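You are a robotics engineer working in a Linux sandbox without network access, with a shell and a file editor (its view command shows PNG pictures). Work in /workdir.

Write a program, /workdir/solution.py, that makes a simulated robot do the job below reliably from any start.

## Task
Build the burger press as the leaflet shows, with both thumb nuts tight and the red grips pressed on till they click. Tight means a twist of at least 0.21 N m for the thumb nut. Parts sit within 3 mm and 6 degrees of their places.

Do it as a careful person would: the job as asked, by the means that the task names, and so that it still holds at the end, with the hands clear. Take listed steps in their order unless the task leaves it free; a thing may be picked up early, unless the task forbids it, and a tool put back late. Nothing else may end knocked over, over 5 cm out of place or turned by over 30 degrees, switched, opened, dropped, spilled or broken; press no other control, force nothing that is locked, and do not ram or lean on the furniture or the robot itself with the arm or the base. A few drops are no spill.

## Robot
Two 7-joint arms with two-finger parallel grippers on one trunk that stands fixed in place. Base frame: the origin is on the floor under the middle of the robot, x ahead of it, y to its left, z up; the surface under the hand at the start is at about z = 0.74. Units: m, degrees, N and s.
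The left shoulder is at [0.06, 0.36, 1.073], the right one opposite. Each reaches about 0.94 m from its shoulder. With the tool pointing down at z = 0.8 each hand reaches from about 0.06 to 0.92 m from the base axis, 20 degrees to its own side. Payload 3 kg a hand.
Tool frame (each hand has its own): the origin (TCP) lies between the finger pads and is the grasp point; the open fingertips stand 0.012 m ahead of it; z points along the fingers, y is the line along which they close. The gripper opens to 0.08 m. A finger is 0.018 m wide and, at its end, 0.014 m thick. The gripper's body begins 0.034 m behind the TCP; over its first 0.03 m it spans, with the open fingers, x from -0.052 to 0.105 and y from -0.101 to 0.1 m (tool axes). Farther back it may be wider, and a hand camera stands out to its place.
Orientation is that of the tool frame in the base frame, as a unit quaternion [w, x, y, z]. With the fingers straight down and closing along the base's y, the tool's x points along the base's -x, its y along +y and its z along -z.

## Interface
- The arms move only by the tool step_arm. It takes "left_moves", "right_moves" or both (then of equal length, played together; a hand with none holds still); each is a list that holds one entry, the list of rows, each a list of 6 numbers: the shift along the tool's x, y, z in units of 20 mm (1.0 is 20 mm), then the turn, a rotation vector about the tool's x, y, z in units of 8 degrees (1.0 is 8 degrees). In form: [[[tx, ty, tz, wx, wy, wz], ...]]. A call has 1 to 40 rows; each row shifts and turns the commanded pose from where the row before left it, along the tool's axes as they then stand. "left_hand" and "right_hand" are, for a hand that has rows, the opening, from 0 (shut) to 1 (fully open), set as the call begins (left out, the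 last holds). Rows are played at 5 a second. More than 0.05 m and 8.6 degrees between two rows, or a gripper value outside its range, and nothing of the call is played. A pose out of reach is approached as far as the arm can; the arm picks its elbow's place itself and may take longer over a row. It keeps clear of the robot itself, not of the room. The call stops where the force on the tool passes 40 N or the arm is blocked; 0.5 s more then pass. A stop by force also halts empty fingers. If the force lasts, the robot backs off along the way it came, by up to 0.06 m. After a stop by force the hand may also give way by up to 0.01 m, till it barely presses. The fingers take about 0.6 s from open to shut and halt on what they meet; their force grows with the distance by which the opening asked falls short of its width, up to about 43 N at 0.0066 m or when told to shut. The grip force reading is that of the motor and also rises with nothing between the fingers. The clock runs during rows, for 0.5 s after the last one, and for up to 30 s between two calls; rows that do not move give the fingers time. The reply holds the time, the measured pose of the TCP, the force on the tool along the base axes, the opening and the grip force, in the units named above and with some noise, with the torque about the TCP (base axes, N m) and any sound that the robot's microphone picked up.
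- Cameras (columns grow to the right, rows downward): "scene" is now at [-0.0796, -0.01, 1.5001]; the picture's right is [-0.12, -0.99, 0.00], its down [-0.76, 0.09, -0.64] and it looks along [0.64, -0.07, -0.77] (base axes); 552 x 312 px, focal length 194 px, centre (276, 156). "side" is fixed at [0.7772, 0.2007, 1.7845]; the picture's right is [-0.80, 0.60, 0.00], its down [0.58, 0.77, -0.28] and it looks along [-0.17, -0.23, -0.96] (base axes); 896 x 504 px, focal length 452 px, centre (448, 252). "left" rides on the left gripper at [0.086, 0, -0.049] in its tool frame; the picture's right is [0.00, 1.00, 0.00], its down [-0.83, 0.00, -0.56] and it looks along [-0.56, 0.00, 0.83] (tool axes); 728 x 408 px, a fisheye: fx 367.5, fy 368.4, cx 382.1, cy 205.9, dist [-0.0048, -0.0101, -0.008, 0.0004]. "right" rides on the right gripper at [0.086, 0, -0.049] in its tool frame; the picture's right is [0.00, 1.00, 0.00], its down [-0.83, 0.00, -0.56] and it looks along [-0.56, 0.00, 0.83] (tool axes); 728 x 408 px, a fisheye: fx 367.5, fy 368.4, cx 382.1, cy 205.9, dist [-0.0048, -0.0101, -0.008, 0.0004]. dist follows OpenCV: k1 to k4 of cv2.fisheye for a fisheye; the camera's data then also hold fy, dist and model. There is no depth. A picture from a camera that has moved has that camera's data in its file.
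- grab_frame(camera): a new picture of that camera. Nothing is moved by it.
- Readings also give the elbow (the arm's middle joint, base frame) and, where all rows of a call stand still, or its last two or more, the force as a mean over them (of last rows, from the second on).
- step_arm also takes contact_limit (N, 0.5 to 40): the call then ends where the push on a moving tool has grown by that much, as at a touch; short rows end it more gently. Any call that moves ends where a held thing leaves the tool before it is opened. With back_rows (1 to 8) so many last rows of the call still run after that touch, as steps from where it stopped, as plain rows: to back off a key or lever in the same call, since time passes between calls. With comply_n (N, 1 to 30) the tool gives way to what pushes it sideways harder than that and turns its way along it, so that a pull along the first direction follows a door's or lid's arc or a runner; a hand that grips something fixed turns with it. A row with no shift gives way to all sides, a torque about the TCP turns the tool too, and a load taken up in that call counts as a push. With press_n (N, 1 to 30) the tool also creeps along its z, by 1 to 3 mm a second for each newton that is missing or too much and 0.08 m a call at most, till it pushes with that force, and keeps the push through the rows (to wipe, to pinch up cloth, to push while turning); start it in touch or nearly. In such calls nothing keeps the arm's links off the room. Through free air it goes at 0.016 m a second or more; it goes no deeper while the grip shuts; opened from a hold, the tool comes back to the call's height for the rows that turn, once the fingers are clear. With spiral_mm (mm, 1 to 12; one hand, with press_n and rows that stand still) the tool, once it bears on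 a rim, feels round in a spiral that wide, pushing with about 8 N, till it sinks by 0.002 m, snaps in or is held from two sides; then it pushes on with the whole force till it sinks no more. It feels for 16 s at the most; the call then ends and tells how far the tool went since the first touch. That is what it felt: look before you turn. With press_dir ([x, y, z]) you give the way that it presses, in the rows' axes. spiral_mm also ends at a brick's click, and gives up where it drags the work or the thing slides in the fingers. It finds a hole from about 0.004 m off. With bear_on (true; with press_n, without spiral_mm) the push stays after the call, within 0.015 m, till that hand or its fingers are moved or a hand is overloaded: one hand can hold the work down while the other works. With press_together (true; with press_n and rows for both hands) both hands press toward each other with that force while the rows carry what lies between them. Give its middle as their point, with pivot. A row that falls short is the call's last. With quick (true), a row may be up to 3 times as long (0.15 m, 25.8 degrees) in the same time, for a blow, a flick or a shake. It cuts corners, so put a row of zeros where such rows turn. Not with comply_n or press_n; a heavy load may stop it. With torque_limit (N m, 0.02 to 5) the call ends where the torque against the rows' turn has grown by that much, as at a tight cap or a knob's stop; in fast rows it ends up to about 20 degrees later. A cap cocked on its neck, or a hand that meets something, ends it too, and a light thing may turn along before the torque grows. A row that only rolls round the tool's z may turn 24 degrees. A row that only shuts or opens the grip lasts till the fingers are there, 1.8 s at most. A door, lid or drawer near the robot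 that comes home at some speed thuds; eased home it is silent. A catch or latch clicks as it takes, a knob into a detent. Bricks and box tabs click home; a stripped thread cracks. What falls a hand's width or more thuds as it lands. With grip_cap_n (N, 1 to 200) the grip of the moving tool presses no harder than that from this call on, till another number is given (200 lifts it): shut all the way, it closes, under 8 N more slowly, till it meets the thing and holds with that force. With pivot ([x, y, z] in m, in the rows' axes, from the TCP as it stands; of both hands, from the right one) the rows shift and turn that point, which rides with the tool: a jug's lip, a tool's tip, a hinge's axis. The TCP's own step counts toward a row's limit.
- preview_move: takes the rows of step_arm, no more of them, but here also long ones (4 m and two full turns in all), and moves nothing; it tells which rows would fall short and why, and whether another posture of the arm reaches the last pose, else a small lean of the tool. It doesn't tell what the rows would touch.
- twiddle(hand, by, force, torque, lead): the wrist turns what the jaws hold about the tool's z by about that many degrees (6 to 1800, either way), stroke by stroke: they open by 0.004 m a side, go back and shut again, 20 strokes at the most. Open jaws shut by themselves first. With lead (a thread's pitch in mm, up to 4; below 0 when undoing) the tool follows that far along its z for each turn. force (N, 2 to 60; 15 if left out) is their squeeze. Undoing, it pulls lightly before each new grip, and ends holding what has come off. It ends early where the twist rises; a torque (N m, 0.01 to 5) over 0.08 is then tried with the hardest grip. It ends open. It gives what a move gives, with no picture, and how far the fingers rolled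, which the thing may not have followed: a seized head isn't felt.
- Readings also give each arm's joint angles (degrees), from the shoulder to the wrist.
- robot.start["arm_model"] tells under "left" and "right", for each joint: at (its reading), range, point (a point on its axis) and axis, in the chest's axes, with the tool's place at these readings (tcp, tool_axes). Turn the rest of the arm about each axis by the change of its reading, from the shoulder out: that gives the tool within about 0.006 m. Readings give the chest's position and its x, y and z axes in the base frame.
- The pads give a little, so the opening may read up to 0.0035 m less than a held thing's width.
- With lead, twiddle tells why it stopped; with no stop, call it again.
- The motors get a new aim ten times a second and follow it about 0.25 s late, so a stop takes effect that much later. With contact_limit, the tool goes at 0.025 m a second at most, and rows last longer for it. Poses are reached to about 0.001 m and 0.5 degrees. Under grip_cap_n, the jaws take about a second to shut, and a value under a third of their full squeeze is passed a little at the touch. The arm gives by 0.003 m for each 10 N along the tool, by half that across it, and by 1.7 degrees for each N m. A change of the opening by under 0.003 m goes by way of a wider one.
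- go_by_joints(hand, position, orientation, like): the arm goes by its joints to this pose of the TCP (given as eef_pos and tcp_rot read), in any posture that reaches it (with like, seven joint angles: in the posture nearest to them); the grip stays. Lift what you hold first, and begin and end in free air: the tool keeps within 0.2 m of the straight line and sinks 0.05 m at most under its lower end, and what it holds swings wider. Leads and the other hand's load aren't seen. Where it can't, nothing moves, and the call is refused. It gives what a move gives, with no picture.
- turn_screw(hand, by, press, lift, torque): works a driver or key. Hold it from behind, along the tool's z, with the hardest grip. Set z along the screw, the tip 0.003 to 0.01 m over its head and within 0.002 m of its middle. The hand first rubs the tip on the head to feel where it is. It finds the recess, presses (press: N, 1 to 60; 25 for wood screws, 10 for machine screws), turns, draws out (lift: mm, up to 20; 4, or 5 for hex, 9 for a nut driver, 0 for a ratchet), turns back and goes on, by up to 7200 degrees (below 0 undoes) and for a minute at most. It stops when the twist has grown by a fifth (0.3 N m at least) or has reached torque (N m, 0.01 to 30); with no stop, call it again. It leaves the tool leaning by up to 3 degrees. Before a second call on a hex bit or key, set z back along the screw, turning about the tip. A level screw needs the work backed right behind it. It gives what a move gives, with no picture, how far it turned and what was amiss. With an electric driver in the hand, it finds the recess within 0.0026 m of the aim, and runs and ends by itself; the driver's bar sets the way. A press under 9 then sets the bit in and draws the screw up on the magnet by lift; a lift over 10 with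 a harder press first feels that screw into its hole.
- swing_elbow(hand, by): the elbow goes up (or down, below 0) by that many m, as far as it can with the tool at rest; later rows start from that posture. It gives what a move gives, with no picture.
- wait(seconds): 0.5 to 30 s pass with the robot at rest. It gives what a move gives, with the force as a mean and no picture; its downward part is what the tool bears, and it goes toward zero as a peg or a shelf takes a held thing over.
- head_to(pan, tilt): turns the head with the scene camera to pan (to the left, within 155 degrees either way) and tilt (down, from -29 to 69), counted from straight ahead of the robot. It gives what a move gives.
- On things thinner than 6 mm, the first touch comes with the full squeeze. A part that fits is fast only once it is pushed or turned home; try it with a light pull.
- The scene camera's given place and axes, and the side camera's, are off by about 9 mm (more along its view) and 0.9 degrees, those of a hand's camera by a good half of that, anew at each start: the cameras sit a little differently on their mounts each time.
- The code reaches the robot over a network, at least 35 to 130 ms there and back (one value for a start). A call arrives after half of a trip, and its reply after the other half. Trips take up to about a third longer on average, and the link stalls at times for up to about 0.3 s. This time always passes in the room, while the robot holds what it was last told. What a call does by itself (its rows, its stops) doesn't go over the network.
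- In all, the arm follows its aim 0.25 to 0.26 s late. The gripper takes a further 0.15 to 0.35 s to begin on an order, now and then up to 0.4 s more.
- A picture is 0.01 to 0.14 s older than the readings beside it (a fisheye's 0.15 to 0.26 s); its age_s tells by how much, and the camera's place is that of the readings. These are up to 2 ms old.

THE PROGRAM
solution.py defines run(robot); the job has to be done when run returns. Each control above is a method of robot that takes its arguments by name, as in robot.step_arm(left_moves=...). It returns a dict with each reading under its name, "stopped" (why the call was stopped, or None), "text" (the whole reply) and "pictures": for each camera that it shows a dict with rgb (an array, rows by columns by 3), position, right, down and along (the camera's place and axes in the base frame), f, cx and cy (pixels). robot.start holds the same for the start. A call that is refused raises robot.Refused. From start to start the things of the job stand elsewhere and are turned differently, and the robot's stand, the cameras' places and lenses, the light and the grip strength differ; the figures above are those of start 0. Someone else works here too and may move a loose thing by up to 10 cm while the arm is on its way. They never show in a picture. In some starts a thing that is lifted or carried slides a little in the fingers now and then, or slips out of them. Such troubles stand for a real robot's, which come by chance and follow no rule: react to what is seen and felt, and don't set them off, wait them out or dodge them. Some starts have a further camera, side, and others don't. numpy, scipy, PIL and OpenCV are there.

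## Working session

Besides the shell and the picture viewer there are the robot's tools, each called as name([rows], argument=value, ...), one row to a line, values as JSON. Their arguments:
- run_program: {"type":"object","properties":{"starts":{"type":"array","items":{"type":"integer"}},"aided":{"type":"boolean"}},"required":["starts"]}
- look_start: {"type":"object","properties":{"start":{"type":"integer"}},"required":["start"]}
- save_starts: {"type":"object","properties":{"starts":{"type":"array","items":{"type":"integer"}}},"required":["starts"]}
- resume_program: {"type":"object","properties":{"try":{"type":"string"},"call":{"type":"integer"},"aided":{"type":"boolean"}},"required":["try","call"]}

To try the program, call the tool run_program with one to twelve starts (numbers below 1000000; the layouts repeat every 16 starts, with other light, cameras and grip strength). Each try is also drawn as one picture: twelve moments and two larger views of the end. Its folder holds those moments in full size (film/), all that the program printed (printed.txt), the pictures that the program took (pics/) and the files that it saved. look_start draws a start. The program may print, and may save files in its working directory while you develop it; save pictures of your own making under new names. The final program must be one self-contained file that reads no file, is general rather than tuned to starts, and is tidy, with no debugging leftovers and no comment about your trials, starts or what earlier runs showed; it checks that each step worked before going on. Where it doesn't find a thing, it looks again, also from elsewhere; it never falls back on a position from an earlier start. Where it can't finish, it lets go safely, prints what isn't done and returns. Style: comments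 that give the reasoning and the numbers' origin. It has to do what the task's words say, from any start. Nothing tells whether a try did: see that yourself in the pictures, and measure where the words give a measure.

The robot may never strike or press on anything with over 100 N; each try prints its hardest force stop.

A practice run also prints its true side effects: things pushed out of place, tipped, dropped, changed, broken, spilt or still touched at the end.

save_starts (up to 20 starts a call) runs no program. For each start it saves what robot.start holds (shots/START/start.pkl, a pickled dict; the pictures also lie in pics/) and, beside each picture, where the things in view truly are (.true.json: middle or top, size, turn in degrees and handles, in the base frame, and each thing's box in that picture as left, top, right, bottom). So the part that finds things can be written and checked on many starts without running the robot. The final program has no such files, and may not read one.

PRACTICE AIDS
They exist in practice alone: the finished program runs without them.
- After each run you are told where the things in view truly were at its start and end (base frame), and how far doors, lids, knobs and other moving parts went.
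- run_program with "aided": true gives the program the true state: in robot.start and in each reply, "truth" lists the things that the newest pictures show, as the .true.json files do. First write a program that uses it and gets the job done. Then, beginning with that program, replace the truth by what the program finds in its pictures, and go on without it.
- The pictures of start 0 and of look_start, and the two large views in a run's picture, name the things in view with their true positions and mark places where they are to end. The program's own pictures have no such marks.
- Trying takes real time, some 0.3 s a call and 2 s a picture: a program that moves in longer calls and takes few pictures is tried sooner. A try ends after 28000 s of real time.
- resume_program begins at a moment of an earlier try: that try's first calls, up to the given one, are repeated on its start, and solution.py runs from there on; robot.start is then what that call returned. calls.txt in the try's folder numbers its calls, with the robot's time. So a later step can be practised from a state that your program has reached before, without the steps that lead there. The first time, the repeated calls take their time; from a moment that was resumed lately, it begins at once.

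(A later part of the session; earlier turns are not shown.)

```bash
cd /workdir; cat src/c_shape.py src/e_find.py
```

```text
# ---------------------------------------------------------------- the parts' shapes

class Shape:
    """A part as turned solids and a slab; the origin is the middle of its foot, z its axis.

    A solid is (x, profile), with the profile as (radius, height) from the bottom up.  A slab is
    (half length, profile), with half widths for radii.  A mark is a circle on a flat face, such
    as a hole's mouth: (x, radius, height, 1 on top or -1 underneath).  All are in millimetres.
    """

    def __init__(self, solids=(), slab=None, marks=()):
        edges, bands, drums, self.block = [], [], [], None
        for x, profile in solids:
            x, profile = x / 1000, np.array(profile) / 1000
            normals = self.normals(profile)
            for (r, h), below, above in zip(profile, normals, normals[1:]):
                edges.append(self.edge(*self.circle(x, r), h, below, above, below @ above < 0.6))
            for start, step, normal in zip(profile, np.diff(profile, axis=0), normals[1:]):
                if step[1] > 0:
                    count = int(np.ceil(np.linalg.norm(step) / 0.002))
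                    bands += [(x, *(start + step * (k + 0.5) / count), *normal) for k in range(count)]
                    drums.append((x, start[0] + min(step[0], 0), start[1], start[1] + step[1]))
        if slab is not None:
            length, profile = slab[0] / 1000, np.array(slab[1]) / 1000
            normals = self.normals(profile)
            self.block = np.r_[length, profile[-1]]
            for (width, h), below, above in zip(profile, normals, normals[1:]):
                outline = self.rectangle(length + width - profile[0, 0], width)
                edges.append(self.edge(*outline, h, below, above, True))
        for x, r, h, facing in marks:
            edges.append(self.edge(*self.circle(x / 1000, r / 1000), h / 1000, (0, facing), (0, facing), True))
        self.edges = np.vstack(edges)       # rows: point, tangent, the two faces' normals, sharp
        self.bands = np.array(bands).reshape(-1, 5)
        self.drums = np.array(drums).reshape(-1, 4)
        self.corners = self.edges[:, :3]
        self.height = self.corners[:, 2].max()
        self.radius = np.hypot(self.corners[:, 0], self.corners[:, 1]).max()
        self.surface = np.vstack([self.corners[::2], *self.faces()])

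    def faces(self):
        """Points about 6 mm apart on the sides and the tops."""
        for x, r, h, _, _ in self.bands[::3]:
            yield self.circle(x, r)[0][::3] + Z * h
        for x, r, _, high in self.drums:
            for inner in np.arange(0.003, r - 0.004, 0.006):
                yield self.circle(x, inner)[0][::3] + Z * high
        if self.block is not None:
            length, width, high = self.block
            yield np.array(list(itertools.product(np.arange(0.004 - length, length, 0.006),
                                                  np.arange(0.004 - width, width, 0.006), [high])))

    @staticmethod
    def normals(profile):
        return np.vstack([[0, -1], unit(np.diff(profile, axis=0)[:, ::-1] * [1, -1]), [0, 1]])

    @staticmethod
    def circle(x, r):
        out = np.array([heading(a) for a in np.linspace(0, 360, max(12, int(r / 0.0003)), False)])
        return out * r + X * x, out

    @staticmethod
    def rectangle(length, width):
        sides = [(out * far + np.cross(Z, out) * t, out)
                 for out, far, half in ((X, length, width), (-X, length, width), (Y, width, length), (-Y, width, length))
                 for t in np.linspace(0.002 - half, half - 0.002, int(half / 0.0015))]
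        return np.array(sides).transpose(1, 0, 2)

    @staticmethod
    def edge(points, out, h, below, above, sharp):
        return np.column_stack([points + Z * h, np.cross(Z, out), out * below[0] + Z * below[1],
                                out * above[0] + Z * above[1], np.full(len(out), sharp)])

    def contour(self, eye):
        """The edges facing an eye: points, tangents, and outward directions (zero if inside)."""
        e = self.edges
        first, second = (((eye - e[:, :3]) * e[:, k:k + 3]).sum(1) > 0 for k in (6, 9))
        outline = first != second
        keep = outline | (first & (e[:, 12] > 0))
        found = [np.column_stack([e[:, :6], (e[:, 6:9] + e[:, 9:12]) * outline[:, None]])[keep]]
        # A turned face's outline runs where its normal is square to the line of sight.
        x, r, h, nr, nz = self.bands.T
        cos = (r + nz / nr * (h - eye[2])) / (np.hypot(eye[0] - x, eye[1]) + 1e-9)
        for side in (1, -1):
            a = np.arctan2(eye[1], eye[0] - x) + side * np.arccos(np.clip(cos, -1, 1))
            c, s = np.cos(a), np.sin(a)
            found.append(np.column_stack([x + r * c, r * s, h, -nz * c, -nz * s, nr,
                                          nr * c, nr * s, nz])[abs(cos) < 1])
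        found = np.vstack(found)
        return found[:, :3], found[:, 3:6], found[:, 6:]

    def hides(self, points, eye, grow=-0.0003):
        """Which points lie behind this shape; shrunk a little, it doesn't hide its own edges."""
        ray = eye - points
        ray = np.where(abs(ray) < 1e-9, 1e-9, ray)
        x, r, low, high = self.drums.T
        px, py, pz = points[:, :1] - x, points[:, 1:2], points[:, 2:]
        a, b = (ray[:, :2] ** 2).sum(1)[:, None], px * ray[:, :1] + py * ray[:, 1:2]
        root = np.sqrt(np.maximum(b * b - a * (px * px + py * py - (r + grow) ** 2), 0))
        t0, t1 = (low - grow - pz) / ray[:, 2:], (high + grow - pz) / ray[:, 2:]
        enter = np.maximum(np.maximum((-b - root) / a, np.minimum(t0, t1)), 0)
        hidden = (enter < np.minimum(np.minimum((root - b) / a, np.maximum(t0, t1)), 1)).any(1)
        if self.block is not None:
            t0 = (self.block * [-1, -1, 0] - grow - points) / ray
            t1 = (self.block + grow - points) / ray
            enter = np.maximum(np.minimum(t0, t1).max(1), 0)
            hidden |= enter < np.minimum(np.maximum(t0, t1).min(1), 1)
        return hidden


# Sizes measured on close pictures and between the fingers.
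PEGS, POSTS = (-78, 0, 78), (-125, 125)
PEG, POST, FOOT = [(6.2, 19), (6.2, 21.5), (4.5, 23.3)], [(3.9, 19), (3.9, 129.3), (2.8, 131)], [(8, 0), (8, 3)]
SHAPES = {
    "base": Shape([(x, PEG) for x in PEGS] + [(x, shape) for x in POSTS for shape in (POST, FOOT)],
                  slab=(144.7, [(49.6, 3), (49.6, 17.1), (48.2, 18.7)])),
    "disc": Shape([(0, [(26.2, 0), (26.2, 10.3)])]),
    "ring": Shape([(0, [(29.3, 0), (29.3, 40)])], marks=[(0, 27.2, 40, 1), (0, 27.2, 0, -1)]),
    "plunger": Shape([(0, [(26.3, 0), (26.3, 12.5), (5.9, 12.5), (5.9, 89), (4, 93)])]),
    "tube": Shape([(0, [(10, 0), (10, 70)])], marks=[(0, 4.5, 70, 1), (0, 4.5, 0, -1)]),
    "bar": Shape(slab=(145, [(15, 0), (15, 12)]),
                 marks=[(x, 6.5 if x in PEGS else 4.3, h, facing)
                        for x in PEGS + POSTS for h, facing in ((12, 1), (0, -1))]),
    "nut": Shape([(0, [(8.8, 0), (8.8, 6), (15.7, 6), (15.7, 18)])], marks=[(0, 4, 18, 1), (0, 4, 0, -1)]),
    "grip": Shape([(0, [(12.5, 0), (12.8, 13), (15.2, 13), (17.7, 16.4), (18.1, 20.5), (17.7, 24.4),
                        (15.6, 28.3), (11.2, 31), (5, 32.1)])], marks=[(0, 6, 0, -1)]),
}


class Thing:
    """A part of the kit and where it is believed to be."""

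    def __init__(self, kind, pose):
        self.kind, self.shape, self.pose = kind, SHAPES[kind], pose

    @property
    def axis(self):
        return self.pose[:3, 2]

    @property
    def middle(self):
        return self.pose[:3, 3] + self.axis * self.shape.height / 2

    def hides(self, points, eye, **how):
        return self.shape.hides(to_local(self.pose, points), to_local(self.pose, eye), **how)


def copies(group, pose):
    """A copy of a rigid group of things, with the first of them at this pose."""
    shift = pose @ np.linalg.inv(group[0].pose)
    return [Thing(thing.kind, shift @ thing.pose) for thing in group]


# ---------------------------------------------------------------- fitting shapes to pictures

def visible_contour(group, view, others):
    """Rows of point, tangent and outward direction along the group's edges in a view."""
    found = []
    for thing in group:
        points, tangents, outward = thing.shape.contour(to_local(thing.pose, view.eye))
        rotation = thing.pose[:3, :3].T
        found.append(np.hstack([to_world(thing.pose, points), tangents @ rotation, outward @ rotation]))
    found = np.vstack(found)
    # Points closer together than about three pixels would only repeat each other.
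    found = found[::max(1, int(np.linalg.norm(group[0].middle - view.eye) / 0.16))]
    found = found[view.sees(view.project(found[:, :3]))]
    for thing in group:
        found = found[~thing.hides(found[:, :3], view.eye)]
    for thing in others:
        if len(found) and thing not in group:
            found = found[~thing.hides(found[:, :3], view.eye, grow=0.0005)]
    return found


def project_across(view, points, directions):
    """The points' pixels, and how far these move for a metre along the directions."""
    pixels = view.project(np.stack([points, points + 1e-4 * directions]))
    return pixels[0], (pixels[1] - pixels[0]) * 1e4


def find_edges(view, points, tangents, reach):
    """Looks across each contour point, within about reach metres, for an edge in the picture.

    Gives the direction of the search in space, how far off the edge is along it, the edge's
    strength (0 to 1), and the pixels per metre there.
    """
    across = unit(np.cross(tangents, points - view.eye))
    pixels, step = project_across(view, points, across)
    along = unit(project_across(view, points, tangents)[1])
    normal = along[:, ::-1] * [1, -1]
    scale = (step * normal).sum(1)
    normal, scale = normal * np.sign(scale)[:, None], abs(scale) + 1e-6
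    window = np.maximum(reach * scale, 1.2)[:, None]
    half = int(min(2 * np.median(window), 30)) + 2
    t = np.arange(-half, half + 1.0)
    line = pixels[:, None] + normal[:, None] * t[:, None]
    colour = sum(sample(view.rgb, line + k * along[:, None]).astype(np.float32) for k in (-1.3, 0, 1.3)) / 3
    # Contrast relative to the brightness, so that edges in shadow count like those in the light.
    slope = np.linalg.norm(colour[:, 2:] - colour[:, :-2], axis=2)
    contrast = (slope / (colour[:, 1:-1].mean(2) + 50))[:, 1:-1]
    before, here, after = slope[:, :-2], slope[:, 1:-1], slope[:, 2:]
    peak = (here > before) & (here >= after) & view.sees(line[:, 2:-2])
    offset = t[2:-2] + 0.5 * (after - before) / np.maximum(2 * here - before - after, 1e-6) * peak
    strength = peak * contrast ** 2 / (contrast ** 2 + 0.13 ** 2)
    best = np.arange(len(points)), (strength * np.exp(-0.5 * (offset / window) ** 2)).argmax(1)
    return across, offset[best] / scale, strength[best], scale


def edge_equations(view, contour, reach, pivot):
    """Weighted equations for the shift, and the turn about the pivot, that brings edges home."""
    points = contour[:, :3]
    across, offset, strength, scale = find_edges(view, points, contour[:, 3:6], reach)
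    doubt = np.maximum(reach, 0.9 / scale)
    weight = np.sqrt(strength) / (1 + (offset / doubt) ** 2) / (0.7 * doubt + 0.0004)
    return np.hstack([across, np.cross(points - pivot, across)]) * weight[:, None], offset * weight


def motion(change, pivot):
    """The transform for a solution of these equations."""
    return moved(turned(np.eye(4), Rotation.from_rotvec(change[3:]).as_matrix(), pivot), change[:3])


# How far a pose may be wrong along (m) and about (degrees) each axis.  This settles what the
# views leave open, such as the depth in a single picture.
FREE = (0.02, 0.02, 0.02, 30, 30, 30)
SLIDING = (0.02, 0.02, 1e-6, 0.001, 0.001, 20)


def fit(group, views, others=(), reaches=(0.004, 0.002, 0.001, 0.0005), slack=FREE, axes=np.eye(3)):
    """Moves a rigid group of things until their edges lie on those in the views."""
    firmness = 1 / np.r_[slack[:3], np.radians(slack[3:])]
    root = linalg.block_diag(axes, axes) * firmness
    prior = root @ root.T
    total = np.zeros(6)
    for reach in reaches:
        contours = [(v, c) for v in views for c in [visible_contour(group, v, others)] if len(c) > 5]
        for _ in range(3):
            pivot = group[0].middle
            matrix, vector = prior, -prior @ total
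            for view, contour in contours:
                rows, offsets = edge_equations(view, contour, reach, pivot)
                matrix, vector = matrix + rows.T @ rows, vector + rows.T @ offsets
            change = np.linalg.solve(matrix, vector)
            total += change
            step = motion(change, pivot)
            for thing in group:
                thing.pose = step @ thing.pose
            for _, contour in contours:
                contour[:, :3] = to_world(step, contour[:, :3])
            if np.linalg.norm(change[:3]) + 0.03 * np.linalg.norm(change[3:]) < 0.1 * reach:
                break


def agreement(group, views, others=()):
    """The share of the group's visible edges that the views confirm; 0 if hardly any are in view."""
    scores = [np.zeros(8)]
    for view in views:
        contour = visible_contour(group, view, others)
        if len(contour) > 5:
            _, offset, strength, scale = find_edges(view, contour[:, :3], contour[:, 3:6], 0.0005)
            scores.append(strength * np.exp(-0.5 * (offset / np.maximum(0.0006, 1 / scale)) ** 2))
    return float(np.concatenate(scores).mean())


def refine_mounts(things, views, mounts):
    """Improves the mounts and the things' poses together, on the things' edges in all views."""
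    count = 12 + 6 * len(things)
    for reach in (0.0015, 0.001, 0.0007, 0.0005, 0.0005, 0.0005):
        # Damping holds back what no picture shows, such as a round part's spin.
        matrix, vector = np.diag(np.tile([1e4] * 3 + [30.0] * 3, count // 6)), np.zeros(count)
        for view, (n, thing) in itertools.product(views, enumerate(things)):
            contour = visible_contour([thing], view, neighbours(thing, things))
            if len(contour) > 5:
                rows, offsets = edge_equations(view, contour, reach, thing.middle)
                about_eye = rows[:, 3:] + np.cross(thing.middle - view.eye, rows[:, :3])
                rows = np.hstack([-rows[:, :3] @ view.pose[:3, :3], -about_eye @ view.pose[:3, :3], rows])
                index = np.r_[np.arange(6) + 6 * HANDS.index(view.hand), np.arange(6) + 12 + 6 * n]
                matrix[np.ix_(index, index)] += rows.T @ rows
                vector[index] += rows.T @ offsets
        changes = np.linalg.solve(matrix, vector).reshape(-1, 6)
        for hand, change in zip(HANDS, changes):
            mounts[hand] = mounts[hand] + change
        for view in views:
            view.set_mount(mounts[view.hand])
        for thing, change in zip(things, changes[2:]):
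            thing.pose = motion(change, thing.middle) @ thing.pose


def neighbours(thing, things):
    """The things near enough to hide some of this one."""
    return [t for t in things if t is not thing
            and np.linalg.norm(t.middle - thing.middle) < t.shape.radius + thing.shape.radius + 0.06]


# ---------------------------------------------------------------- finding the parts

KIT = {"base": 1, "bar": 1, "disc": 3, "grip": 3, "plunger": 3, "tube": 2, "nut": 2, "ring": 3}
# The rings mirror whatever is around them, so they have no colour and are told by their edges.
COLOUR = {"base": [PALE, DIM], "bar": [DARK], "disc": [GREEN], "grip": [RED], "plunger": [PALE, DIM],
          "tube": [PALE, DIM], "nut": [DIM, DARK, BRASS]}
# The tilts at which a part can come to rest, apart from upright or astride the mat's edge.
FALLEN = {"bar": (), "disc": (90,), "grip": (73, 139, 180), "plunger": (104,), "tube": (90,),
          "nut": (40, 90, 180), "ring": (90,)}
ENDS_ALIKE = ("ring", "tube", "bar")
CREDIBLE = 0.49                 # a true fit scores 0.52 to 0.8, a false one 0.47 at the most


def colour_match(thing, views, others):
    """How well the thing's outline parts its own colour from what lies around it (0 to 1)."""
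    scores = [np.zeros(4)]
    for view in views:
        contour = visible_contour([thing], view, others)
        contour = contour[np.abs(contour[:, 6:]).sum(1) > 0]
        if len(contour) > 5:
            across = unit(np.cross(contour[:, 3:6], contour[:, :3] - view.eye))
            out = across * np.sign((across * contour[:, 6:]).sum(1))[:, None]
            pixels = view.project(np.stack([contour[:, :3] - 0.0028 * out, contour[:, :3] + 0.004 * out]))
            inner, outer = np.isin(sample(view.classes, pixels, cv2.INTER_NEAREST), COLOUR[thing.kind])
            scores.append(inner & ~outer)
    return float(np.concatenate(scores).mean())


def credibility(thing, views, others):
    edges = agreement([thing], views, others)
    return np.sqrt(edges * colour_match(thing, views, others)) if thing.kind in COLOUR else edges


def best_views(point, views, count=7):
    showing = [v for v in views if len(views) <= count or v.sees(v.project(point[None]))[0]]
    return sorted(showing, key=lambda v: np.linalg.norm(v.eye - point))[:count]


def stencil(inside, around):
    """A filter that answers where the inside is filled and the ground around it is not."""
    return (inside / inside.sum() - around / around.sum()).astype(np.float32)


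def peaks(response, count):
    top = (response == ndimage.maximum_filter(response, 9)) & (response > 0.05)
    return [tuple(cell) for cell in np.argwhere(top)[np.argsort(-response[top])[:count]]]


def brightness(view, pixels):
    return tones(sample(view.rgb, pixels))[..., 2:]


def rim_light(view, pixels):
    """How much a pixel stands out as a thin line, as a ring's rim does."""
    grey = np.log(cv2.cvtColor(view.rgb, cv2.COLOR_RGB2GRAY).astype(np.float32) + 20)
    ridge = np.abs(grey - cv2.GaussianBlur(grey, (0, 0), 2))
    return sample(cv2.GaussianBlur(np.minimum(ridge / 0.1, 1), (0, 0), 1.5), pixels)[..., None]


# What gives a round part away from above: the height, what to measure there (None for the part's
# colour), and the inner and outer radius of the spot.  Standing parts first, then fallen ones.
SIGNS = {"disc": [(0.757, None, 0, 0.024), (0.77, None, 0, 0.008)],
         "grip": [(0.767, None, 0, 0.016)],
         "nut": [(0.762, None, 0, 0.013), (0.76, None, 0, 0.007)],
         "plunger": [(0.758, None, 0, 0.024), (0.77, None, 0, 0.009)],
         "tube": [(0.82, brightness, 0.004, 0.01), (0.81, brightness, 0.004, 0.01), (0.755, None, 0, 0.009)],
         "ring": [(0.79, rim_light, 0.025, 0.031), (0.78, rim_light, 0.025, 0.031), (0.77, rim_light, 0, 0.025)]}


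def long_guesses(kind, views, table, allowed):
    """Groups of rough poses of the base or the bar, one group for each likely place."""
    shares = class_shares(views, grid_at(0.762))
    filled = shares[..., DARK] if kind == "bar" else 1 - shares[..., [WOOD, MAT]].sum(-1)
    offsets = np.dstack(np.mgrid[-56:57, -56:57]) * CELL
    angles, responses = np.arange(0, 180, 4), []
    for angle in angles:
        outside = (abs(offsets @ turn(Z, angle)[:2, :2]) - SHAPES[kind].block[:2]).max(-1)
        responses.append(cv2.filter2D(filled, -1, stencil(outside < 0, (outside > 0.003) & (outside < 0.018))))
    for cell in peaks(np.max(responses, 0) * allowed, 3):
        flat = turn(Z, angles[np.argmax([response[cell] for response in responses])])
        yield [table.rest(kind, np.r_[GRID[cell], 0], flat)]


def round_guesses(kind, views, table, allowed):
    """Groups of rough poses of a round part, one group for each likely place."""
    radius, ranked, tried = np.hypot(*np.mgrid[-16:17, -16:17]) * CELL, [], []
    for z, measure, inner, outer in SIGNS[kind]:
        if measure is None:
            filled = class_shares(views, grid_at(z))[..., COLOUR[kind]].sum(-1)
        else:
            filled = overlay_views(views, grid_at(z), measure)[..., 0]
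        spot = (radius >= inner) & (radius < outer)
        response = cv2.filter2D(filled, -1, stencil(spot, abs(radius - outer - 0.01) < 0.005))
        if inner:
            hollow = cv2.filter2D(filled, -1, stencil(spot, (radius < 0.8 * inner) & (radius > inner - 0.012)))
            response = np.minimum(response, hollow)
        else:
            response = cv2.GaussianBlur(response, (0, 0), 1.5)
        ranked += enumerate(peaks(response * allowed, 12))
    for _, cell in sorted(ranked):
        point = np.r_[GRID[cell], 0]
        if all(np.linalg.norm(point - p) > 0.008 for p in tried):
            tried.append(point)
            yield resting_poses(kind, point, table)


def resting_poses(kind, point, table):
    """All the ways in which such a part might stand or lie at this point."""
    rotations = [np.eye(3)]
    if -0.005 < table.off_mat(point) < 0.03:
        local = to_local(table.mat, point)
        side = np.argmax(abs(local[:2]) - table.mat_half)
        rotations.append(turn(np.cross(Z, table.mat[:3, side] * np.sign(local[side])), 16))
    for tilt in FALLEN[kind]:
        arc = 1 if tilt == 180 else 180 if kind in ENDS_ALIKE else 360
        rotations += [turn(heading(angle), tilt) for angle in np.arange(0, arc, arc // 8 + 1)]
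    # What shows of a plunger is its foot, 0.04 m from its middle; of a tube, any piece of its length.
    shifts = {"plunger": (0.04,), "tube": (-0.018, 0, 0.018)}.get(kind, (0,))
    return [table.rest(kind, point + shift * rotation[:, 2], rotation) for rotation in rotations
            for shift in (shifts if rotation[2, 2] < 1 else shifts[:1])]


def overlap(a, b):
    """Whether two things would be in the same place."""
    if b.shape.block is not None:
        a, b = b, a
    if a.shape.block is not None:
        return bool((abs(to_local(a.pose, b.middle) - Z * 0.01) < a.shape.block + [0, 0, 0.004]).all())
    return np.linalg.norm((a.middle - b.middle)[:2]) < 0.65 * (a.shape.radius + b.shape.radius)


def rests(thing, table):
    """Whether a fitted thing touches the table or the mat, rather than floats or is sunk."""
    corners = to_world(thing.pose, thing.shape.corners)
    return TABLE_Z - 0.005 < corners[:, 2].min() and (corners[:, 2] - table.level(corners)).min() < 0.005


def settle(group, views, others, table):
    """Sets a rigid group exactly upright on the table or the mat, unless the views speak against that."""
    thing = group[0]
    if thing.kind in ENDS_ALIKE and thing.axis[2] < 0:
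        thing.pose = thing.pose @ pose_of(Z * thing.shape.height, turn(X, 180))
    foot, tilt, corners = thing.pose[:3, 3], angle_between(thing.axis, Z), thing.shape.corners
    low = to_world(thing.pose, corners[corners[:, 2] < 0.009])
    astride = table.off_mat(low).min() < 0.002 and table.off_mat(low).max() > -0.002
    # Astride the mat's edge, a part leans by 10 mm over the width of its foot at the least.
    if tilt < ({"base": 0.6, "bar": 0.6, "grip": 20, "tube": 20}.get(thing.kind, 6) if astride else 20):
        level = min((TABLE_Z, MAT_Z), key=lambda z: abs(z - foot[2])) if astride else table.level(foot)
        upright = copies(group, pose_of([*thing.middle[:2], level], swing(thing.axis, Z) @ thing.pose[:3, :3]))
        fit(upright, views, others, (0.002, 0.001, 0.0005), SLIDING)
        if agreement(upright, views, others) > 0.85 * agreement(group, views, others):
            for member, better in zip(group, upright):
                member.pose = better.pose


def still_there(thing, views, known, table):
    """Whether the views show a thing about where it was; it is fitted to them."""
    close, others = best_views(thing.middle, views), neighbours(thing, known)
    fit([thing], close, others)
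    settle([thing], close, others, table)
    return credibility(thing, close, others) > CREDIBLE


def find(kind, count, views, table, known, doubted=()):
    """Up to count parts of a kind on the table, the most credible first.

    They aren't among the known things, nor at the doubted places.
    """
    # Within reach, and not inside what is too bulky to be a part.
    allowed = (np.linalg.norm(GRID, axis=-1) < 1.08) & (abs(GRID[..., 0] - 0.65) < 0.32) & ~footprints(known)
    allowed &= ~ndimage.binary_dilation(table.depth > 0.042, round_kernel(0.027))
    scored = []
    for group in (round_guesses if kind in SIGNS else long_guesses)(kind, views, table, allowed):
        close, others = best_views(group[0].middle, views), neighbours(group[0], known)
        for thing in group:
            fit([thing], close[:4], (), (0.005, 0.003), SLIDING)
        group.sort(key=lambda thing: -credibility(thing, close[:4], ()))
        for thing in group[:3]:
            fit([thing], close, others, (0.003, 0.002, 0.001, 0.0005))
            if rests(thing, table) and not any(overlap(thing, other) for other in [*known, *doubted]):
                settle([thing], close, others, table)
                scored.append((credibility(thing, close, others), thing))
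        if len(most_credible(scored, CREDIBLE + 0.1)) >= count:
            break
    return most_credible(scored, CREDIBLE if kind in SIGNS else 0.35)[:count]


def most_credible(scored, least):
    """The things that score at least this much, with only the best one at each place."""
    found = []
    for score, thing in sorted(scored, key=lambda entry: -entry[0]):
        if score > least and not any(overlap(thing, other) for other in found):
            found.append(thing)
    return found
```

```bash
cd /workdir; cat src/g_bench.py; cat src/i_job.py
```

```text
# ---------------------------------------------------------------- the state of the work

# A part's place: how far along the base, and three heights of its foot above the base's foot:
# where it may first catch on its way down, where it is let go, and where it comes to rest.
Seat = collections.namedtuple("Seat", "kind along mouth let_go rest")
STEPS = [[Seat(kind, along / 1000, *heights) for along in places] for kind, places, *heights in (
    ("disc", PEGS, 0.0233, 0.019, 0.019),
    ("ring", PEGS, 0.0293, 0.019, 0.019),
    ("plunger", PEGS, 0.059, 0.0293, 0.0293),
    ("tube", POSTS, 0.131, 0.035, 0.019),       # any lower, the post would meet the palm
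    ("bar", (0,), 0.131, 0.089, 0.089),
    ("nut", POSTS, 0.131, 0.109, 0.101),        # its thread takes 8 mm above the bar
    ("grip", PEGS, 0.1223, 0.111, 0.111))]
PERCH = {"nut": 0.008, "grip": 0.008}   # how far above its rest a part may sit until it is made fast
GOES_ONTO = {"ring": "disc", "plunger": "ring", "grip": "plunger"}
SEEN = 0.33                     # a thing that is where it is expected scores more than this
AWKWARD, HOPELESS = 7, 100      # costs of plans; an easy one costs 2 to 4
STEEPEST = 50                   # fitted at a steeper pitch, a part would be out of the camera's sight


class Bench:
    """What is known of the table, the press so far and the loose parts; plans the next move."""

    def __init__(self):
        self.table, self.base, self.loose = None, None, []
        self.built, self.fast = {}, set()       # the part in each filled seat; the seats that are made fast
        self.doubted = []                       # what seemed to be a part until it was looked at closely

    @property
    def press(self):
        return [self.base, *self.built.values()] if self.base else []

    @property
    def things(self):
        return self.press + self.loose

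    @property
    def clear_height(self):
        tops = [to_world(thing.pose, thing.shape.corners)[:, 2].max() for thing in self.things]
        return max([MAT_Z + SHAPES["base"].height, *tops]) + 0.018

    def missing(self):
        counts = collections.Counter(thing.kind for thing in self.things)
        return {kind: count - counts[kind] for kind, count in KIT.items() if counts[kind] < count}

    def left_to_do(self, seats):
        return [seat for seat in seats if seat not in (self.fast if seat.kind in PERCH else self.built)]

    def next_step(self):
        """The seats of the leaflet's first step that isn't done; None if the press is built."""
        return next(filter(self.left_to_do, STEPS), None)

    def follow_press(self, views, hiding=(), guesses=()):
        """Fits the press to the views; tells whether it is about where it was, or at one of the guesses.

        A single view tells little of its height and tilt, so these then stay as they are.
        """
        unsure = [part for seat, part in self.built.items() if seat.kind in PERCH and seat not in self.fast]
        rigid = [thing for thing in self.press if thing not in unsure]

        def attempt(guess, reaches=(0.006, 0.004, 0.002, 0.001, 0.0005)):
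            group = copies(rigid, guess)
            close, others = best_views(group[0].middle, views), [*unsure, *hiding, *neighbours(group[0], self.loose)]
            fit(group, close, others, reaches, FREE if len(views) > 1 else SLIDING)
            if len(views) > 1:
                settle(group, close, others, self.table)
            return agreement(group, close, others), group[0].pose

        # Its long edges fit just as well when it is shifted along them, so that is always tried too.
        fits = [attempt(self.base.pose, (0.002, 0.001, 0.0005))]
        fits += [attempt(self.base.pose @ pose_of(shift * X)) for shift in (0, 0.01, -0.01)]
        if max(score for score, _ in fits) < CREDIBLE:
            fits += map(attempt, [*(self.base.pose @ pose_of(shift * Y) for shift in (0.01, -0.01)), *guesses])
        score, pose = max(fits, key=lambda entry: entry[0])
        if score > SEEN:
            for thing, copy in zip(self.press, copies(self.press, pose)):
                thing.pose = copy.pose
        return score > SEEN

    def seated(self, seat, views):
        """The part that the views show sitting properly in a seat; None if they show none."""
        place, perch = self.seat_pose(seat, seat.rest), PERCH.get(seat.kind, 0)
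        part = Thing(seat.kind, self.seat_pose(seat, seat.rest + 0.6 * perch))
        close = best_views(part.middle, views)
        others = [other for other in neighbours(part, self.things) if other is not self.built.get(seat)]
        fit([part], close, others, (0.003, 0.002, 0.001, 0.0005), (0.005, 0.005, 0.005, 5, 5, 5))
        x, y, z = to_local(place, part.pose[:3, 3])
        # The seat itself centres a part.  One that has missed it is tilted, or at least 4 mm too high.
        if (agreement([part], close, others) > SEEN and np.hypot(x, y) < 0.004 and -0.003 < z < perch + 0.003
                and angle_between(part.axis, place[:3, 2]) < 5):
            return Thing(seat.kind, self.seat_pose(seat, seat.rest + np.clip(z, 0, perch)))
        return None

    def doubt(self, part):
        self.loose.remove(part)
        self.doubted.append(part)

    def look_for(self, kind, count, views):
        """Up to count more parts of a kind; doubted ones only if there are no others."""
        found = find(kind, count, views, self.table, self.things, self.doubted)
        if len(found) < count and self.doubted:
            found += find(kind, count - len(found), views, self.table, self.things + found)
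        return found

    def take_stock(self, views):
        """Keeps what the views still show where it was, and looks for the rest."""
        if self.base is None:
            self.base = next(iter(find("base", 1, views, self.table, [])), None)
            if self.base is None:
                return
        elif not self.follow_press(views):
            guesses = [max(base.pose @ SPINS[::18], key=lambda pose: pose[:3, 0] @ self.base.pose[:3, 0])
                       for base, in long_guesses("base", views, self.table, True)]
            self.follow_press(views, guesses=guesses)
        # A part that has slipped may have fallen right into its seat.
        for seat in self.next_step() or ():
            if seat not in self.built and (part := self.seated(seat, views)):
                self.built[seat] = part
        self.loose = [thing for thing in self.loose if still_there(thing, views, self.things, self.table)]
        for long in (True, False):
            for kind, count in self.missing().items():
                if long == (kind == "bar"):
                    self.loose += self.look_for(kind, count, views)
            self.table.map_clutter(views, self.things)
        # A disc, a ring or a part not yet made fast may have been knocked out of its seat.  If it
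        # no longer shows there it is only hidden, unless it turns up elsewhere.
        for seat in list(self.built):
            covered = any(GOES_ONTO.get(top.kind) == seat.kind and top.along == seat.along for top in self.built)
            exposed = seat.kind in ("disc", "ring", *PERCH) and not covered and seat not in self.fast
            if exposed and not self.seated(seat, views):
                for part in find(seat.kind, 1, views, self.table, self.things, self.doubted):
                    del self.built[seat]
                    self.loose.append(part)

    def seat_pose(self, seat, height):
        return self.base.pose @ pose_of((seat.along, 0, height))

    def site(self, thing, holds, plays=PLAYS, rise=0.05, without=None):
        others = [other for other in self.things if other not in (thing, without)]
        approaches = [Approach(width_of(thing.kind) + 2 * play, np.zeros(3)) for play in plays]
        # Closing across the bar, the hand's long side points at whatever stands behind it.
        if thing.kind == "bar" and plays is PLAYS:
            taken, way = footprints(others), unit(thing.pose[:3, 1] * [1, 1, 0]) * -np.sign(thing.pose[0, 1])
            for drag in (0.01, 0.016, 0.021):
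                if not (footprints([Thing("bar", moved(thing.pose, way * (drag + 0.002)))]) & taken).any():
                    approaches.append(Approach(width_of("bar") + 2 * (PLAYS[-1] + drag), way * drag))
        return Site(alike_poses(thing.kind, thing.pose), holds, approaches, Room(self.table, others + [thing], thing.middle), rise)

    def seat_site(self, seat, holds, without=None):
        thing = Thing(seat.kind, self.seat_pose(seat, seat.let_go))
        return self.site(thing, holds, PLAYS[-1:], 0.15 - seat.let_go, without)

    def plan_fitting(self, seats):
        """The part to take next, its seat, and the plan for it; that costs infinity if there is none."""
        kind = seats[0].kind
        holds, costs = holds_of(kind)
        parts = [thing for thing in self.loose if thing.kind == kind]
        sources, goals = [self.site(part, holds) for part in parts], [self.seat_site(seat, holds) for seat in seats]
        plans = [[plan_carry(source, goal, costs + steepness(holds)) for goal in goals] for source in sources]
        table = np.array([[min(plan.cost, HOPELESS) for plan in row] for row in plans])
        part, seat = min(zip(*linear_sum_assignment(table)), key=lambda pair: table[pair])
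        return parts[part], seats[seat], plans[part][seat]

    def free_spots(self, without, count=8):
        """Roomy places on bare, level ground, near the press and well within reach."""
        ground = grid_at(0)
        taken = (self.table.depth > 0) | footprints([thing for thing in self.things if thing is not without])
        room = ndimage.distance_transform_edt(~taken) * CELL
        level = abs(self.table.off_mat(ground)) > without.shape.height / 2 + without.shape.radius
        far = np.linalg.norm(GRID - (self.base.middle[:2] * [0.5, 0.5] + [0.28, 0]), axis=-1)
        merit = np.where(level & (room > 0.06) & (self.table.off_mat(ground) < 0.1) & (GRID[..., 0] > 0.42),
                         2 * np.minimum(room, 0.13) - far, -np.inf)
        for _ in range(count):
            cell = np.unravel_index(np.argmax(merit), merit.shape)
            if np.isfinite(merit[cell]):
                yield ground[cell]
                merit[np.linalg.norm(GRID - GRID[cell], axis=-1) < 0.08] = -np.inf

    def resting_places(self, part):
        """Where a part could be set down: upright at first, then in each way that it can lie."""
        spots = list(self.free_spots(part))
        for tilt in (0, *FALLEN[part.kind]):
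            yield [self.table.rest(part.kind, spot, turn(Z, angle) @ turn(Y, tilt))
                   for spot in spots[:4 if tilt else None] for angle in range(0, 360 if tilt else 1, 45)]

    def plan_relay(self, part, seat):
        """A plan to set a part down elsewhere, if it can't well be fitted from where it is.

        The cost includes the fitting.  If no place allows that yet, a step toward it will do.
        """
        holds, costs = holds_of(part.kind)
        source, goal = self.site(part, holds), self.seat_site(seat, holds, part)
        best = NO_PLAN
        for rank, places in enumerate(self.resting_places(part)):
            for place in places:
                between = self.site(place, holds, without=part)
                plan = plan_carry(source, between, costs)
                if plan.cost < best.cost:
                    later = min(plan_carry(between, goal, costs + steepness(holds)).cost, HOPELESS + 20 * rank)
                    best = cheaper(best, plan._replace(cost=plan.cost + later))
            if best.cost < HOPELESS:
                break
        return best

    def plan_slide(self, bar, seat):
        """A plan to slide the bar nearer, if it can't well be lifted from where it is."""
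        (holds, costs), (slides, slide_costs) = holds_of("bar"), pinches()
        source, goal = self.site(bar, slides), self.seat_site(seat, holds, bar)
        others = [thing for thing in self.things if thing is not bar]
        blocked = ndimage.binary_dilation(footprints(others) | (self.table.depth > 0), round_kernel(0.009))
        best = NO_PLAN
        for length, angle in itertools.product((0.03, 0.06, 0.1), range(90, 271, 45)):
            way = [Thing("bar", moved(bar.pose, heading(angle) * length * k / 3)) for k in (1, 2, 3)]
            ends = to_world(way[-1].pose, np.array([(0.1, 0, 0), (-0.1, 0, 0)]))
            if (footprints(way) & blocked).any() or (self.table.level(ends) != self.table.level(bar.middle)).any():
                continue
            plan = plan_carry(source, self.site(way[-1], slides, PLAYS[-1:], without=bar), slide_costs)
            later = plan_carry(self.site(way[-1], holds, without=bar), goal, costs + steepness(holds)).cost
            best = cheaper(best, plan._replace(cost=plan.cost + later + 10 * length))
        return best

    def plan_next(self, seats):
        """The part to take next, its seat (None if it is only to be put elsewhere), and the plan."""
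        part, seat, direct = self.plan_fitting(seats)
        if direct.cost > AWKWARD:
            plan = (self.plan_slide if part.kind == "bar" else self.plan_relay)(part, seat)
            if plan.cost < 1.5 * direct.cost:
                return part, None, plan
        return part, seat, direct

    def best_pose(self, hand, part, hold, places):
        """The best pose at one of these places for a part that is held like this; None if there is none."""
        sites = [self.site(place, hold[None], PLAYS[-1:], without=part) for place in places]
        return min([site.best(hand, 0) for site in sites], key=lambda best: best[0], default=(0, None))[1]


def cheaper(a, b):
    return a if a.cost <= b.cost else b


def steepness(holds):
    return np.where(-holds[:, 2, 2] > np.cos(np.radians(STEEPEST)), 0, np.inf)


# ---------------------------------------------------------------- the job

# Where the two cameras survey from: their place, the way they face (from straight ahead) and how
# far they look up from straight down.  Together they show each spot from above and from all sides.
SURVEY = (((0.38, 0.26, 1.10, 0, 28), (0.38, -0.20, 1.10, 0, 28)),
          ((0.42, 0.00, 1.08, 0, 22), (0.42, -0.52, 1.08, 0, 22)),
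          ((0.62, 0.20, 1.09, -10, 12), (0.62, -0.30, 1.09, 10, 12)),
          ((0.60, 0.36, 1.06, -75, 30), (0.60, -0.56, 1.06, 75, 30)),
          ((0.76, 0.22, 1.10, -140, 8), (0.78, -0.48, 1.10, 140, 8)),
          ((0.66, 0.30, 1.04, -150, 40), (0.78, -0.17, 1.10, 150, 8)),
          ((0.60, -0.02, 1.06, -100, 10), (0.58, -0.50, 1.04, 120, 35)))
SURVEY_SHIFTS = ((0, 0, 0), (-0.04, 0.05, -0.02), (0.03, -0.04, 0.01), (-0.08, -0.02, 0.03))
PARKED = {"left": pose_of((0.42, 0.50, 1.08), DOWN), "right": pose_of((0.42, -0.52, 1.08), DOWN)}
NUT_TORQUE = 0.25               # a fifth over the 0.21 N m that count as tight
NUT_PITCH = 1.25                # mm, that of an M8 thread
SPIRALS = {"tube": 2, "bar": 4}  # searches for a hole, one for each edge that can catch; more only drag the base
< truncated lines 261-369 >
...t.pose = (best if slid else steady).pose
        arm.hold = np.linalg.inv(part.pose) @ tool
        return slid

    # ------------------------------------------------------------ handling

    def free_arm(self, hand):
        """The arm that is to work, with the other one out of its way."""
        for arm in self.arms.values():
            if arm.hand != hand and distance(arm.pose, PARKED[arm.hand]) > 0.02:
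                arm.travel(PARKED[arm.hand], self.bench.clear_height)
        return self.arms[hand]

    def reach(self, arm, goal):
        """Glides to a goal where nothing should be in the way, and remembers it if something is."""
        allowed = 0.002 if arm.glide(goal) else 0.005
        if distance(arm.pose, goal) > allowed:
            self.bench.table.bumps.append(goal)
            raise Trouble(f"the {arm.hand} hand didn't get all the way down")

    def pick(self, arm, part, plan):
        """Takes hold of a loose part, looking at it from above and again between the fingers."""
        (opening, drag), views = plan.approach, []
        part.pose = plan.start
        hold = np.linalg.inv(part.pose) @ moved(part.pose @ plan.hold, drag)
        arm.travel(backed(part.pose @ hold, 0.05), self.bench.clear_height, opening)
        for away in (0.05, 0):
            self.reach(arm, backed(part.pose @ hold, away))
            views.append(arm.look())
            try:
                self.check_loose(part, views)
            except Trouble:
                self.bench.table.bumps.append(part.pose @ hold)     # the next look is to be from elsewhere
                raise
        if distance(arm.pose, part.pose @ hold) > 0.001:
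            self.reach(arm, part.pose @ hold)
        before = arm.pose
        arm.set_fingers(0)
        if not -0.0045 < arm.opening - width_of(part.kind) < 0.003:     # the pads give by up to 3.5 mm
            self.bench.table.bumps.append(before)
            arm.set_fingers(opening)
            raise Trouble(f"the fingers missed the {part.kind}")
        # In closing, the pads have centred the part between them and set it square to them.
        held = np.linalg.inv(before) @ part.pose
        side, square = (held[:3, 1], Y * np.sign(held[1, 1])) if part.kind == "bar" else (held[:3, 2], held[:3, 2] * [1, 0, 1])
        held = turned(held, swing(side, square), np.zeros(3))
        held = moved(held, -Y * held[1, 3])
        arm.load, arm.hold, arm.held_at = part, np.linalg.inv(held), arm.opening
        arm.source = Thing(part.kind, part.pose)
        self.bench.loose.remove(part)

    def release(self, arm):
        """Lets go of a part that has been set down loose."""
        part = arm.load
        arm.let_go()
        self.bench.loose.append(part)
        return part

    def set_down(self, arm, goal):
        """Puts the held part down at a free place."""
        arm.travel(moved(goal @ arm.hold, 0.03 * Z), self.bench.clear_height)
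        self.check_hold(arm, arm.look())
        self.reach(arm, moved(goal @ arm.hold, 0.006 * Z))
        arm.glide(moved(goal @ arm.hold, -0.003 * Z), limit=3, stride=0.002)
        part = self.release(arm)
        part.pose = goal
        self.check_loose(part, [arm.look()])

    def slide(self, arm, plan):
        """Draws the bar over the ground; its friction comes to about 3 N."""
        arm.glide(moved(arm.pose, plan.goal[:3, 3] - plan.start[:3, 3] - plan.approach.drag + 0.001 * Z), limit=12)
        part = self.release(arm)
        part.pose = self.bench.table.rest("bar", part.middle, swing(part.axis, Z) @ part.pose[:3, :3]).pose
        self.check_loose(part, [arm.look()])

    def aim(self, arm, seat, spin):
        """Looks at the held part and at its seat; gives the part's pose for letting it go there."""
        bench, part = self.bench, arm.load
        view = arm.look()
        slid = self.check_hold(arm, view)
        self.check_press([view], [part])
        goal = bench.seat_pose(seat, seat.let_go) @ spin
        # What the part goes onto has some play in its own seat.
        for other, thing in bench.built.items():
            if other.along == seat.along and other.kind == GOES_ONTO.get(seat.kind):
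                fit([thing], [view], bench.press + [part], (0.0015, 0.001, 0.0005), (0.001, 0.001, 1e-5, 0.01, 0.01, 1), goal[:3, :3])
                goal = moved(goal, goal[:3, :3] @ (to_local(goal, thing.pose[:3, 3]) * [1, 1, 0]))
        if slid:
            goal = bench.best_pose(arm.hand, part, arm.hold, [Thing(part.kind, goal)])
            if goal is None:
                raise Trouble(f"the {part.kind} has slid too far in the fingers")
        if slid or seat.kind == "bar":
            arm.travel(moved(goal @ arm.hold, goal[:3, 2] * (seat.mouth - seat.let_go + 0.02)), bench.clear_height)
        return goal

    def line_up(self, arm, seat, goal):
        """Brings the held part down to the mouth of its seat; tells whether it got there."""
        depth = seat.mouth - seat.let_go
        # Each short step takes out what is left of the arm's own error.
        for above in (0.012, 0.007, 0.003):
            if arm.glide(moved(goal @ arm.hold, goal[:3, 2] * (depth + above))):
                break
        if to_local(goal, arm.load.pose[:3, 3])[2] > depth + 0.007:
            self.bench.table.bumps.append(goal @ arm.hold)
            return False
        return True

    @staticmethod
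    def lower(arm, seat, goal):
        """Lets the held part down into its seat by touch; tells whether it may be let go."""
        up, spirals = goal[:3, 2], SPIRALS.get(seat.kind, 1)
        # From halfway down, a part that binds in the fingers drops home once it is free.  Only the
        # bar would hang, on the small step where a post's thread ends.
        enough = 0.003 if seat.kind == "bar" else (seat.mouth - seat.let_go) / 2

        def height():
            return to_local(goal, arm.load.pose[:3, 3])[2]

        for limit in (TOUCH,) * (2 * spirals + 1) + (10, 15):
            before = height()
            arm.glide(moved(arm.pose, -up * (before + (0 if seat.kind == "tube" else 0.003))), limit, 0.003)
            stuck = height() > before - 0.001
            if "heard: snap" in arm.reading["text"] or height() < min(enough, 1 if stuck else 0.003):
                return True
            if height() > enough and (stuck or seat.kind == "disc"):
                if not spirals:
                    return False
                spirals -= 1
                arm.step([[0] * 6] * 2, press_n=10, spiral_mm=4, press_dir=(-up @ arm.pose[:3, :3]).tolist())
                if "heard: snap" in arm.reading["text"] or (seat.kind == "disc" and "it sank" in arm.reading["text"]):
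                    return True
        return height() < enough

    def insert(self, arm, seat, goal):
        """Brings the held part into its seat, with a second try if need be."""
        bench = self.bench
        if seat.kind == "bar" and distance(arm.load.pose, goal) < 0.03 and self.lower(arm, seat, goal):
            return      # it hung on its posts already
        for _ in range(2):
            spin = pose_of(rotation=bench.base.pose[:3, :3].T @ goal[:3, :3])
            above = bench.seat_pose(seat, seat.mouth + 0.02) @ spin @ arm.hold
            self.draw_out(arm, seat)
            # From straight above, the bar would hide the press.
            arm.travel(aside(arm.hand, above, 1) if seat.kind == "bar" else above, bench.clear_height)
            goal = self.aim(arm, seat, spin)
            if self.line_up(arm, seat, goal) and self.lower(arm, seat, goal):
                return
        self.draw_out(arm, seat)
        raise Trouble(f"the {seat.kind} won't go into its place")

    def draw_out(self, arm, seat):
        """Lifts the held part gently out of a seat that it has entered; one that jams is left there."""
        mouth = self.bench.seat_pose(seat, seat.mouth + 0.02)
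        x, y, z = to_local(mouth, arm.load.pose[:3, 3])
        if np.hypot(x, y) < 0.01 and z < 0 and arm.glide(moved(arm.pose, -z * mouth[:3, 2]), limit=9):
            arm.let_go()
            raise Trouble(f"the {seat.kind} jams")

    def mount(self, arm, seat, goal):
        """Puts the held part in its seat, and checks that it stays there."""
        bench = self.bench
        self.insert(arm, seat, goal)
        if seat.kind == "grip" and "heard: snap" in arm.reading["text"]:
            bench.built[seat] = Thing(seat.kind, bench.seat_pose(seat, seat.rest))
            bench.fast.add(seat)
        arm.let_go()
        part = self.look_around(arm, seat)
        if seat not in bench.fast:
            if part is None:
                raise Trouble(f"the {seat.kind} hasn't stayed in its place")
            bench.built[seat] = part

    def fasten(self, seat):
        """Takes hold of a nut or a grip that sits on its post or stem, and makes it fast."""
        bench, part = self.bench, self.bench.built[seat]
        hold = pose_of(Z * {"nut": 0.016, "grip": 0.025}[seat.kind], DOWN)
        site = bench.site(part, hold[None], PLAYS[1:2])
        (_, pose, approach), hand = min([(site.best(hand, 0), hand) for hand in HANDS], key=lambda entry: entry[0][0])
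        if pose is None:
            raise Trouble(f"a {seat.kind} is out of reach")
        arm, part.pose = self.free_arm(hand), pose
        arm.travel(backed(part.pose @ hold, 0.04), bench.clear_height, approach.opening)
        self.check_press([arm.look()])
        for away in (0.012, 0.005, 0):
            self.reach(arm, backed(part.pose @ hold, away))
        arm.set_fingers(0)
        if abs(arm.opening - width_of(seat.kind)) > 0.004:
            arm.let_go()
            raise Trouble(f"the fingers missed the {seat.kind}")
        firm = self.tighten(arm) if seat.kind == "nut" else self.push_on(arm)
        part.pose = bench.seat_pose(seat, seat.rest)
        arm.let_go()
        # One that jams above its rest isn't fast, whatever it feels like.
        if (seen := self.look_around(arm, seat)) is not None:
            bench.built[seat] = seen
        if not firm or seen is None or distance(seen.pose, bench.seat_pose(seat, seat.rest)) > 0.003:
            raise Trouble(f"a {seat.kind} isn't fast yet")
        bench.fast.add(seat)

    @staticmethod
    def tighten(arm):
        """Runs a nut down its thread, about six turns, and pulls it tight; tells whether it is."""
        arm.glide(backed(arm.pose, -0.003), stride=0.002)       # onto the start of its thread
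        for _ in range(6):
            # Asked for more torque, the quick strokes would slip over the nut and shake the base about.
            arm.call("twiddle", hand=arm.hand, by=1080, force=15, torque=0.1, lead=NUT_PITCH)
            if "nothing" in arm.reading["text"]:
                return False
            if "rose to the torque" in arm.reading["text"] and Job.pull_tight(arm):
                return True
        return False

    @staticmethod
    def pull_tight(arm):
        """Turns a nut slowly with the hardest grip, till the twist is ample or the pads slip."""
        arm.set_fingers(width_of("nut") + 2 * PLAYS[-1])
        past_middle = posture(arm.hand, arm.pose)[4] * (1 if arm.hand == "right" else -1)
        arm.roll(-max(past_middle - 20, 0), pace=16)        # leaves the last joint room for the stroke
        arm.set_fingers(0)
        twists = []
        while len(twists) < 10 and sum(twists[-3:]) < 3 * 1.4 * NUT_TORQUE:
            twists.append(arm.roll(11, pace=4))
        # Single readings scatter by 0.07 N m, and fall while the pads ride over the nut's lobes.
        return np.mean(sorted(twists)[-3:]) > NUT_TORQUE

    @staticmethod
    def push_on(arm):
        """Presses a grip on till it clicks, or bears 15 N, which is thrice what its catch needs."""
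        return arm.glide(backed(arm.pose, -0.015), limit=15, stride=0.003)

    # ------------------------------------------------------------ the course of the work

    def advance(self, seats):
        """Does the next thing toward finishing one of the leaflet's steps."""
        kind, empty = seats[0].kind, [seat for seat in seats if seat not in self.bench.built]
        if not empty:
            return self.fasten(self.bench.left_to_do(seats)[0])
        if not any(thing.kind == kind for thing in self.bench.loose):
            raise Trouble(f"no {kind} is to be seen")
        part, seat, plan = self.bench.plan_next(empty)
        if plan.hand is None:
            self.bench.doubt(part)
            raise Trouble(f"the {kind} can't be got at")
        arm = self.free_arm(plan.hand)
        self.pick(arm, part, plan)
        if seat:
            return self.mount(arm, seat, plan.goal)
        return self.slide(arm, plan) if kind == "bar" else self.set_down(arm, plan.goal)

    def put_away(self, arm):
        """Sets a held part down at a free place; failing that, where the hand is."""
        bench, part = self.bench, arm.load
        with contextlib.suppress(Trouble):
            places = itertools.chain([[arm.source] if rests(arm.source, bench.table) else []], bench.resting_places(part))
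            goals = (bench.best_pose(arm.hand, part, arm.hold, group) for group in places)
            goal = next((goal for goal in goals if goal is not None), None)
            if goal is None:
                spot = next(bench.free_spots(part), arm.source.middle)
                goal = bench.table.rest(part.kind, spot, part.pose[:3, :3]).pose
            self.set_down(arm, goal)
        if arm.load:
            with contextlib.suppress(Trouble):
                arm.glide(moved(arm.pose, -0.25 * Z))
            arm.let_go()

    def empty_hands(self):
        """Sets down whatever is held, and brings both hands clear of the work."""
        for arm in self.arms.values():
            if arm.load:
                self.put_away(arm)
        for arm in self.arms.values():
            with contextlib.suppress(Trouble):
                arm.travel(PARKED[arm.hand], self.bench.clear_height)

    def work(self):
        """Goes through the leaflet's steps for as long as that brings the press further."""
        furthest, idle = 0, 0
        while self.bench.next_step() and idle < PATIENCE:
            try:
                self.advance(self.bench.next_step())
            except Trouble as trouble:
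                print(f"Looking the table over again: {trouble}.")
                self.empty_hands()
                self.search()
            progress = len(self.bench.built) + len(self.bench.fast)
            furthest, idle = max(furthest, progress), 0 if progress > furthest else idle + 1


def run(robot):
    job = Job(robot)
    try:
        job.first_survey()
        job.work()
    except Trouble as trouble:
        print(f"Giving up: {trouble}.")
    job.empty_hands()
    undone = [f"{len(left)} x {left[0].kind}" for left in map(job.bench.left_to_do, STEPS) if left]
    print("Not done: " + ", ".join(undone) if undone else "The press is built.")
```

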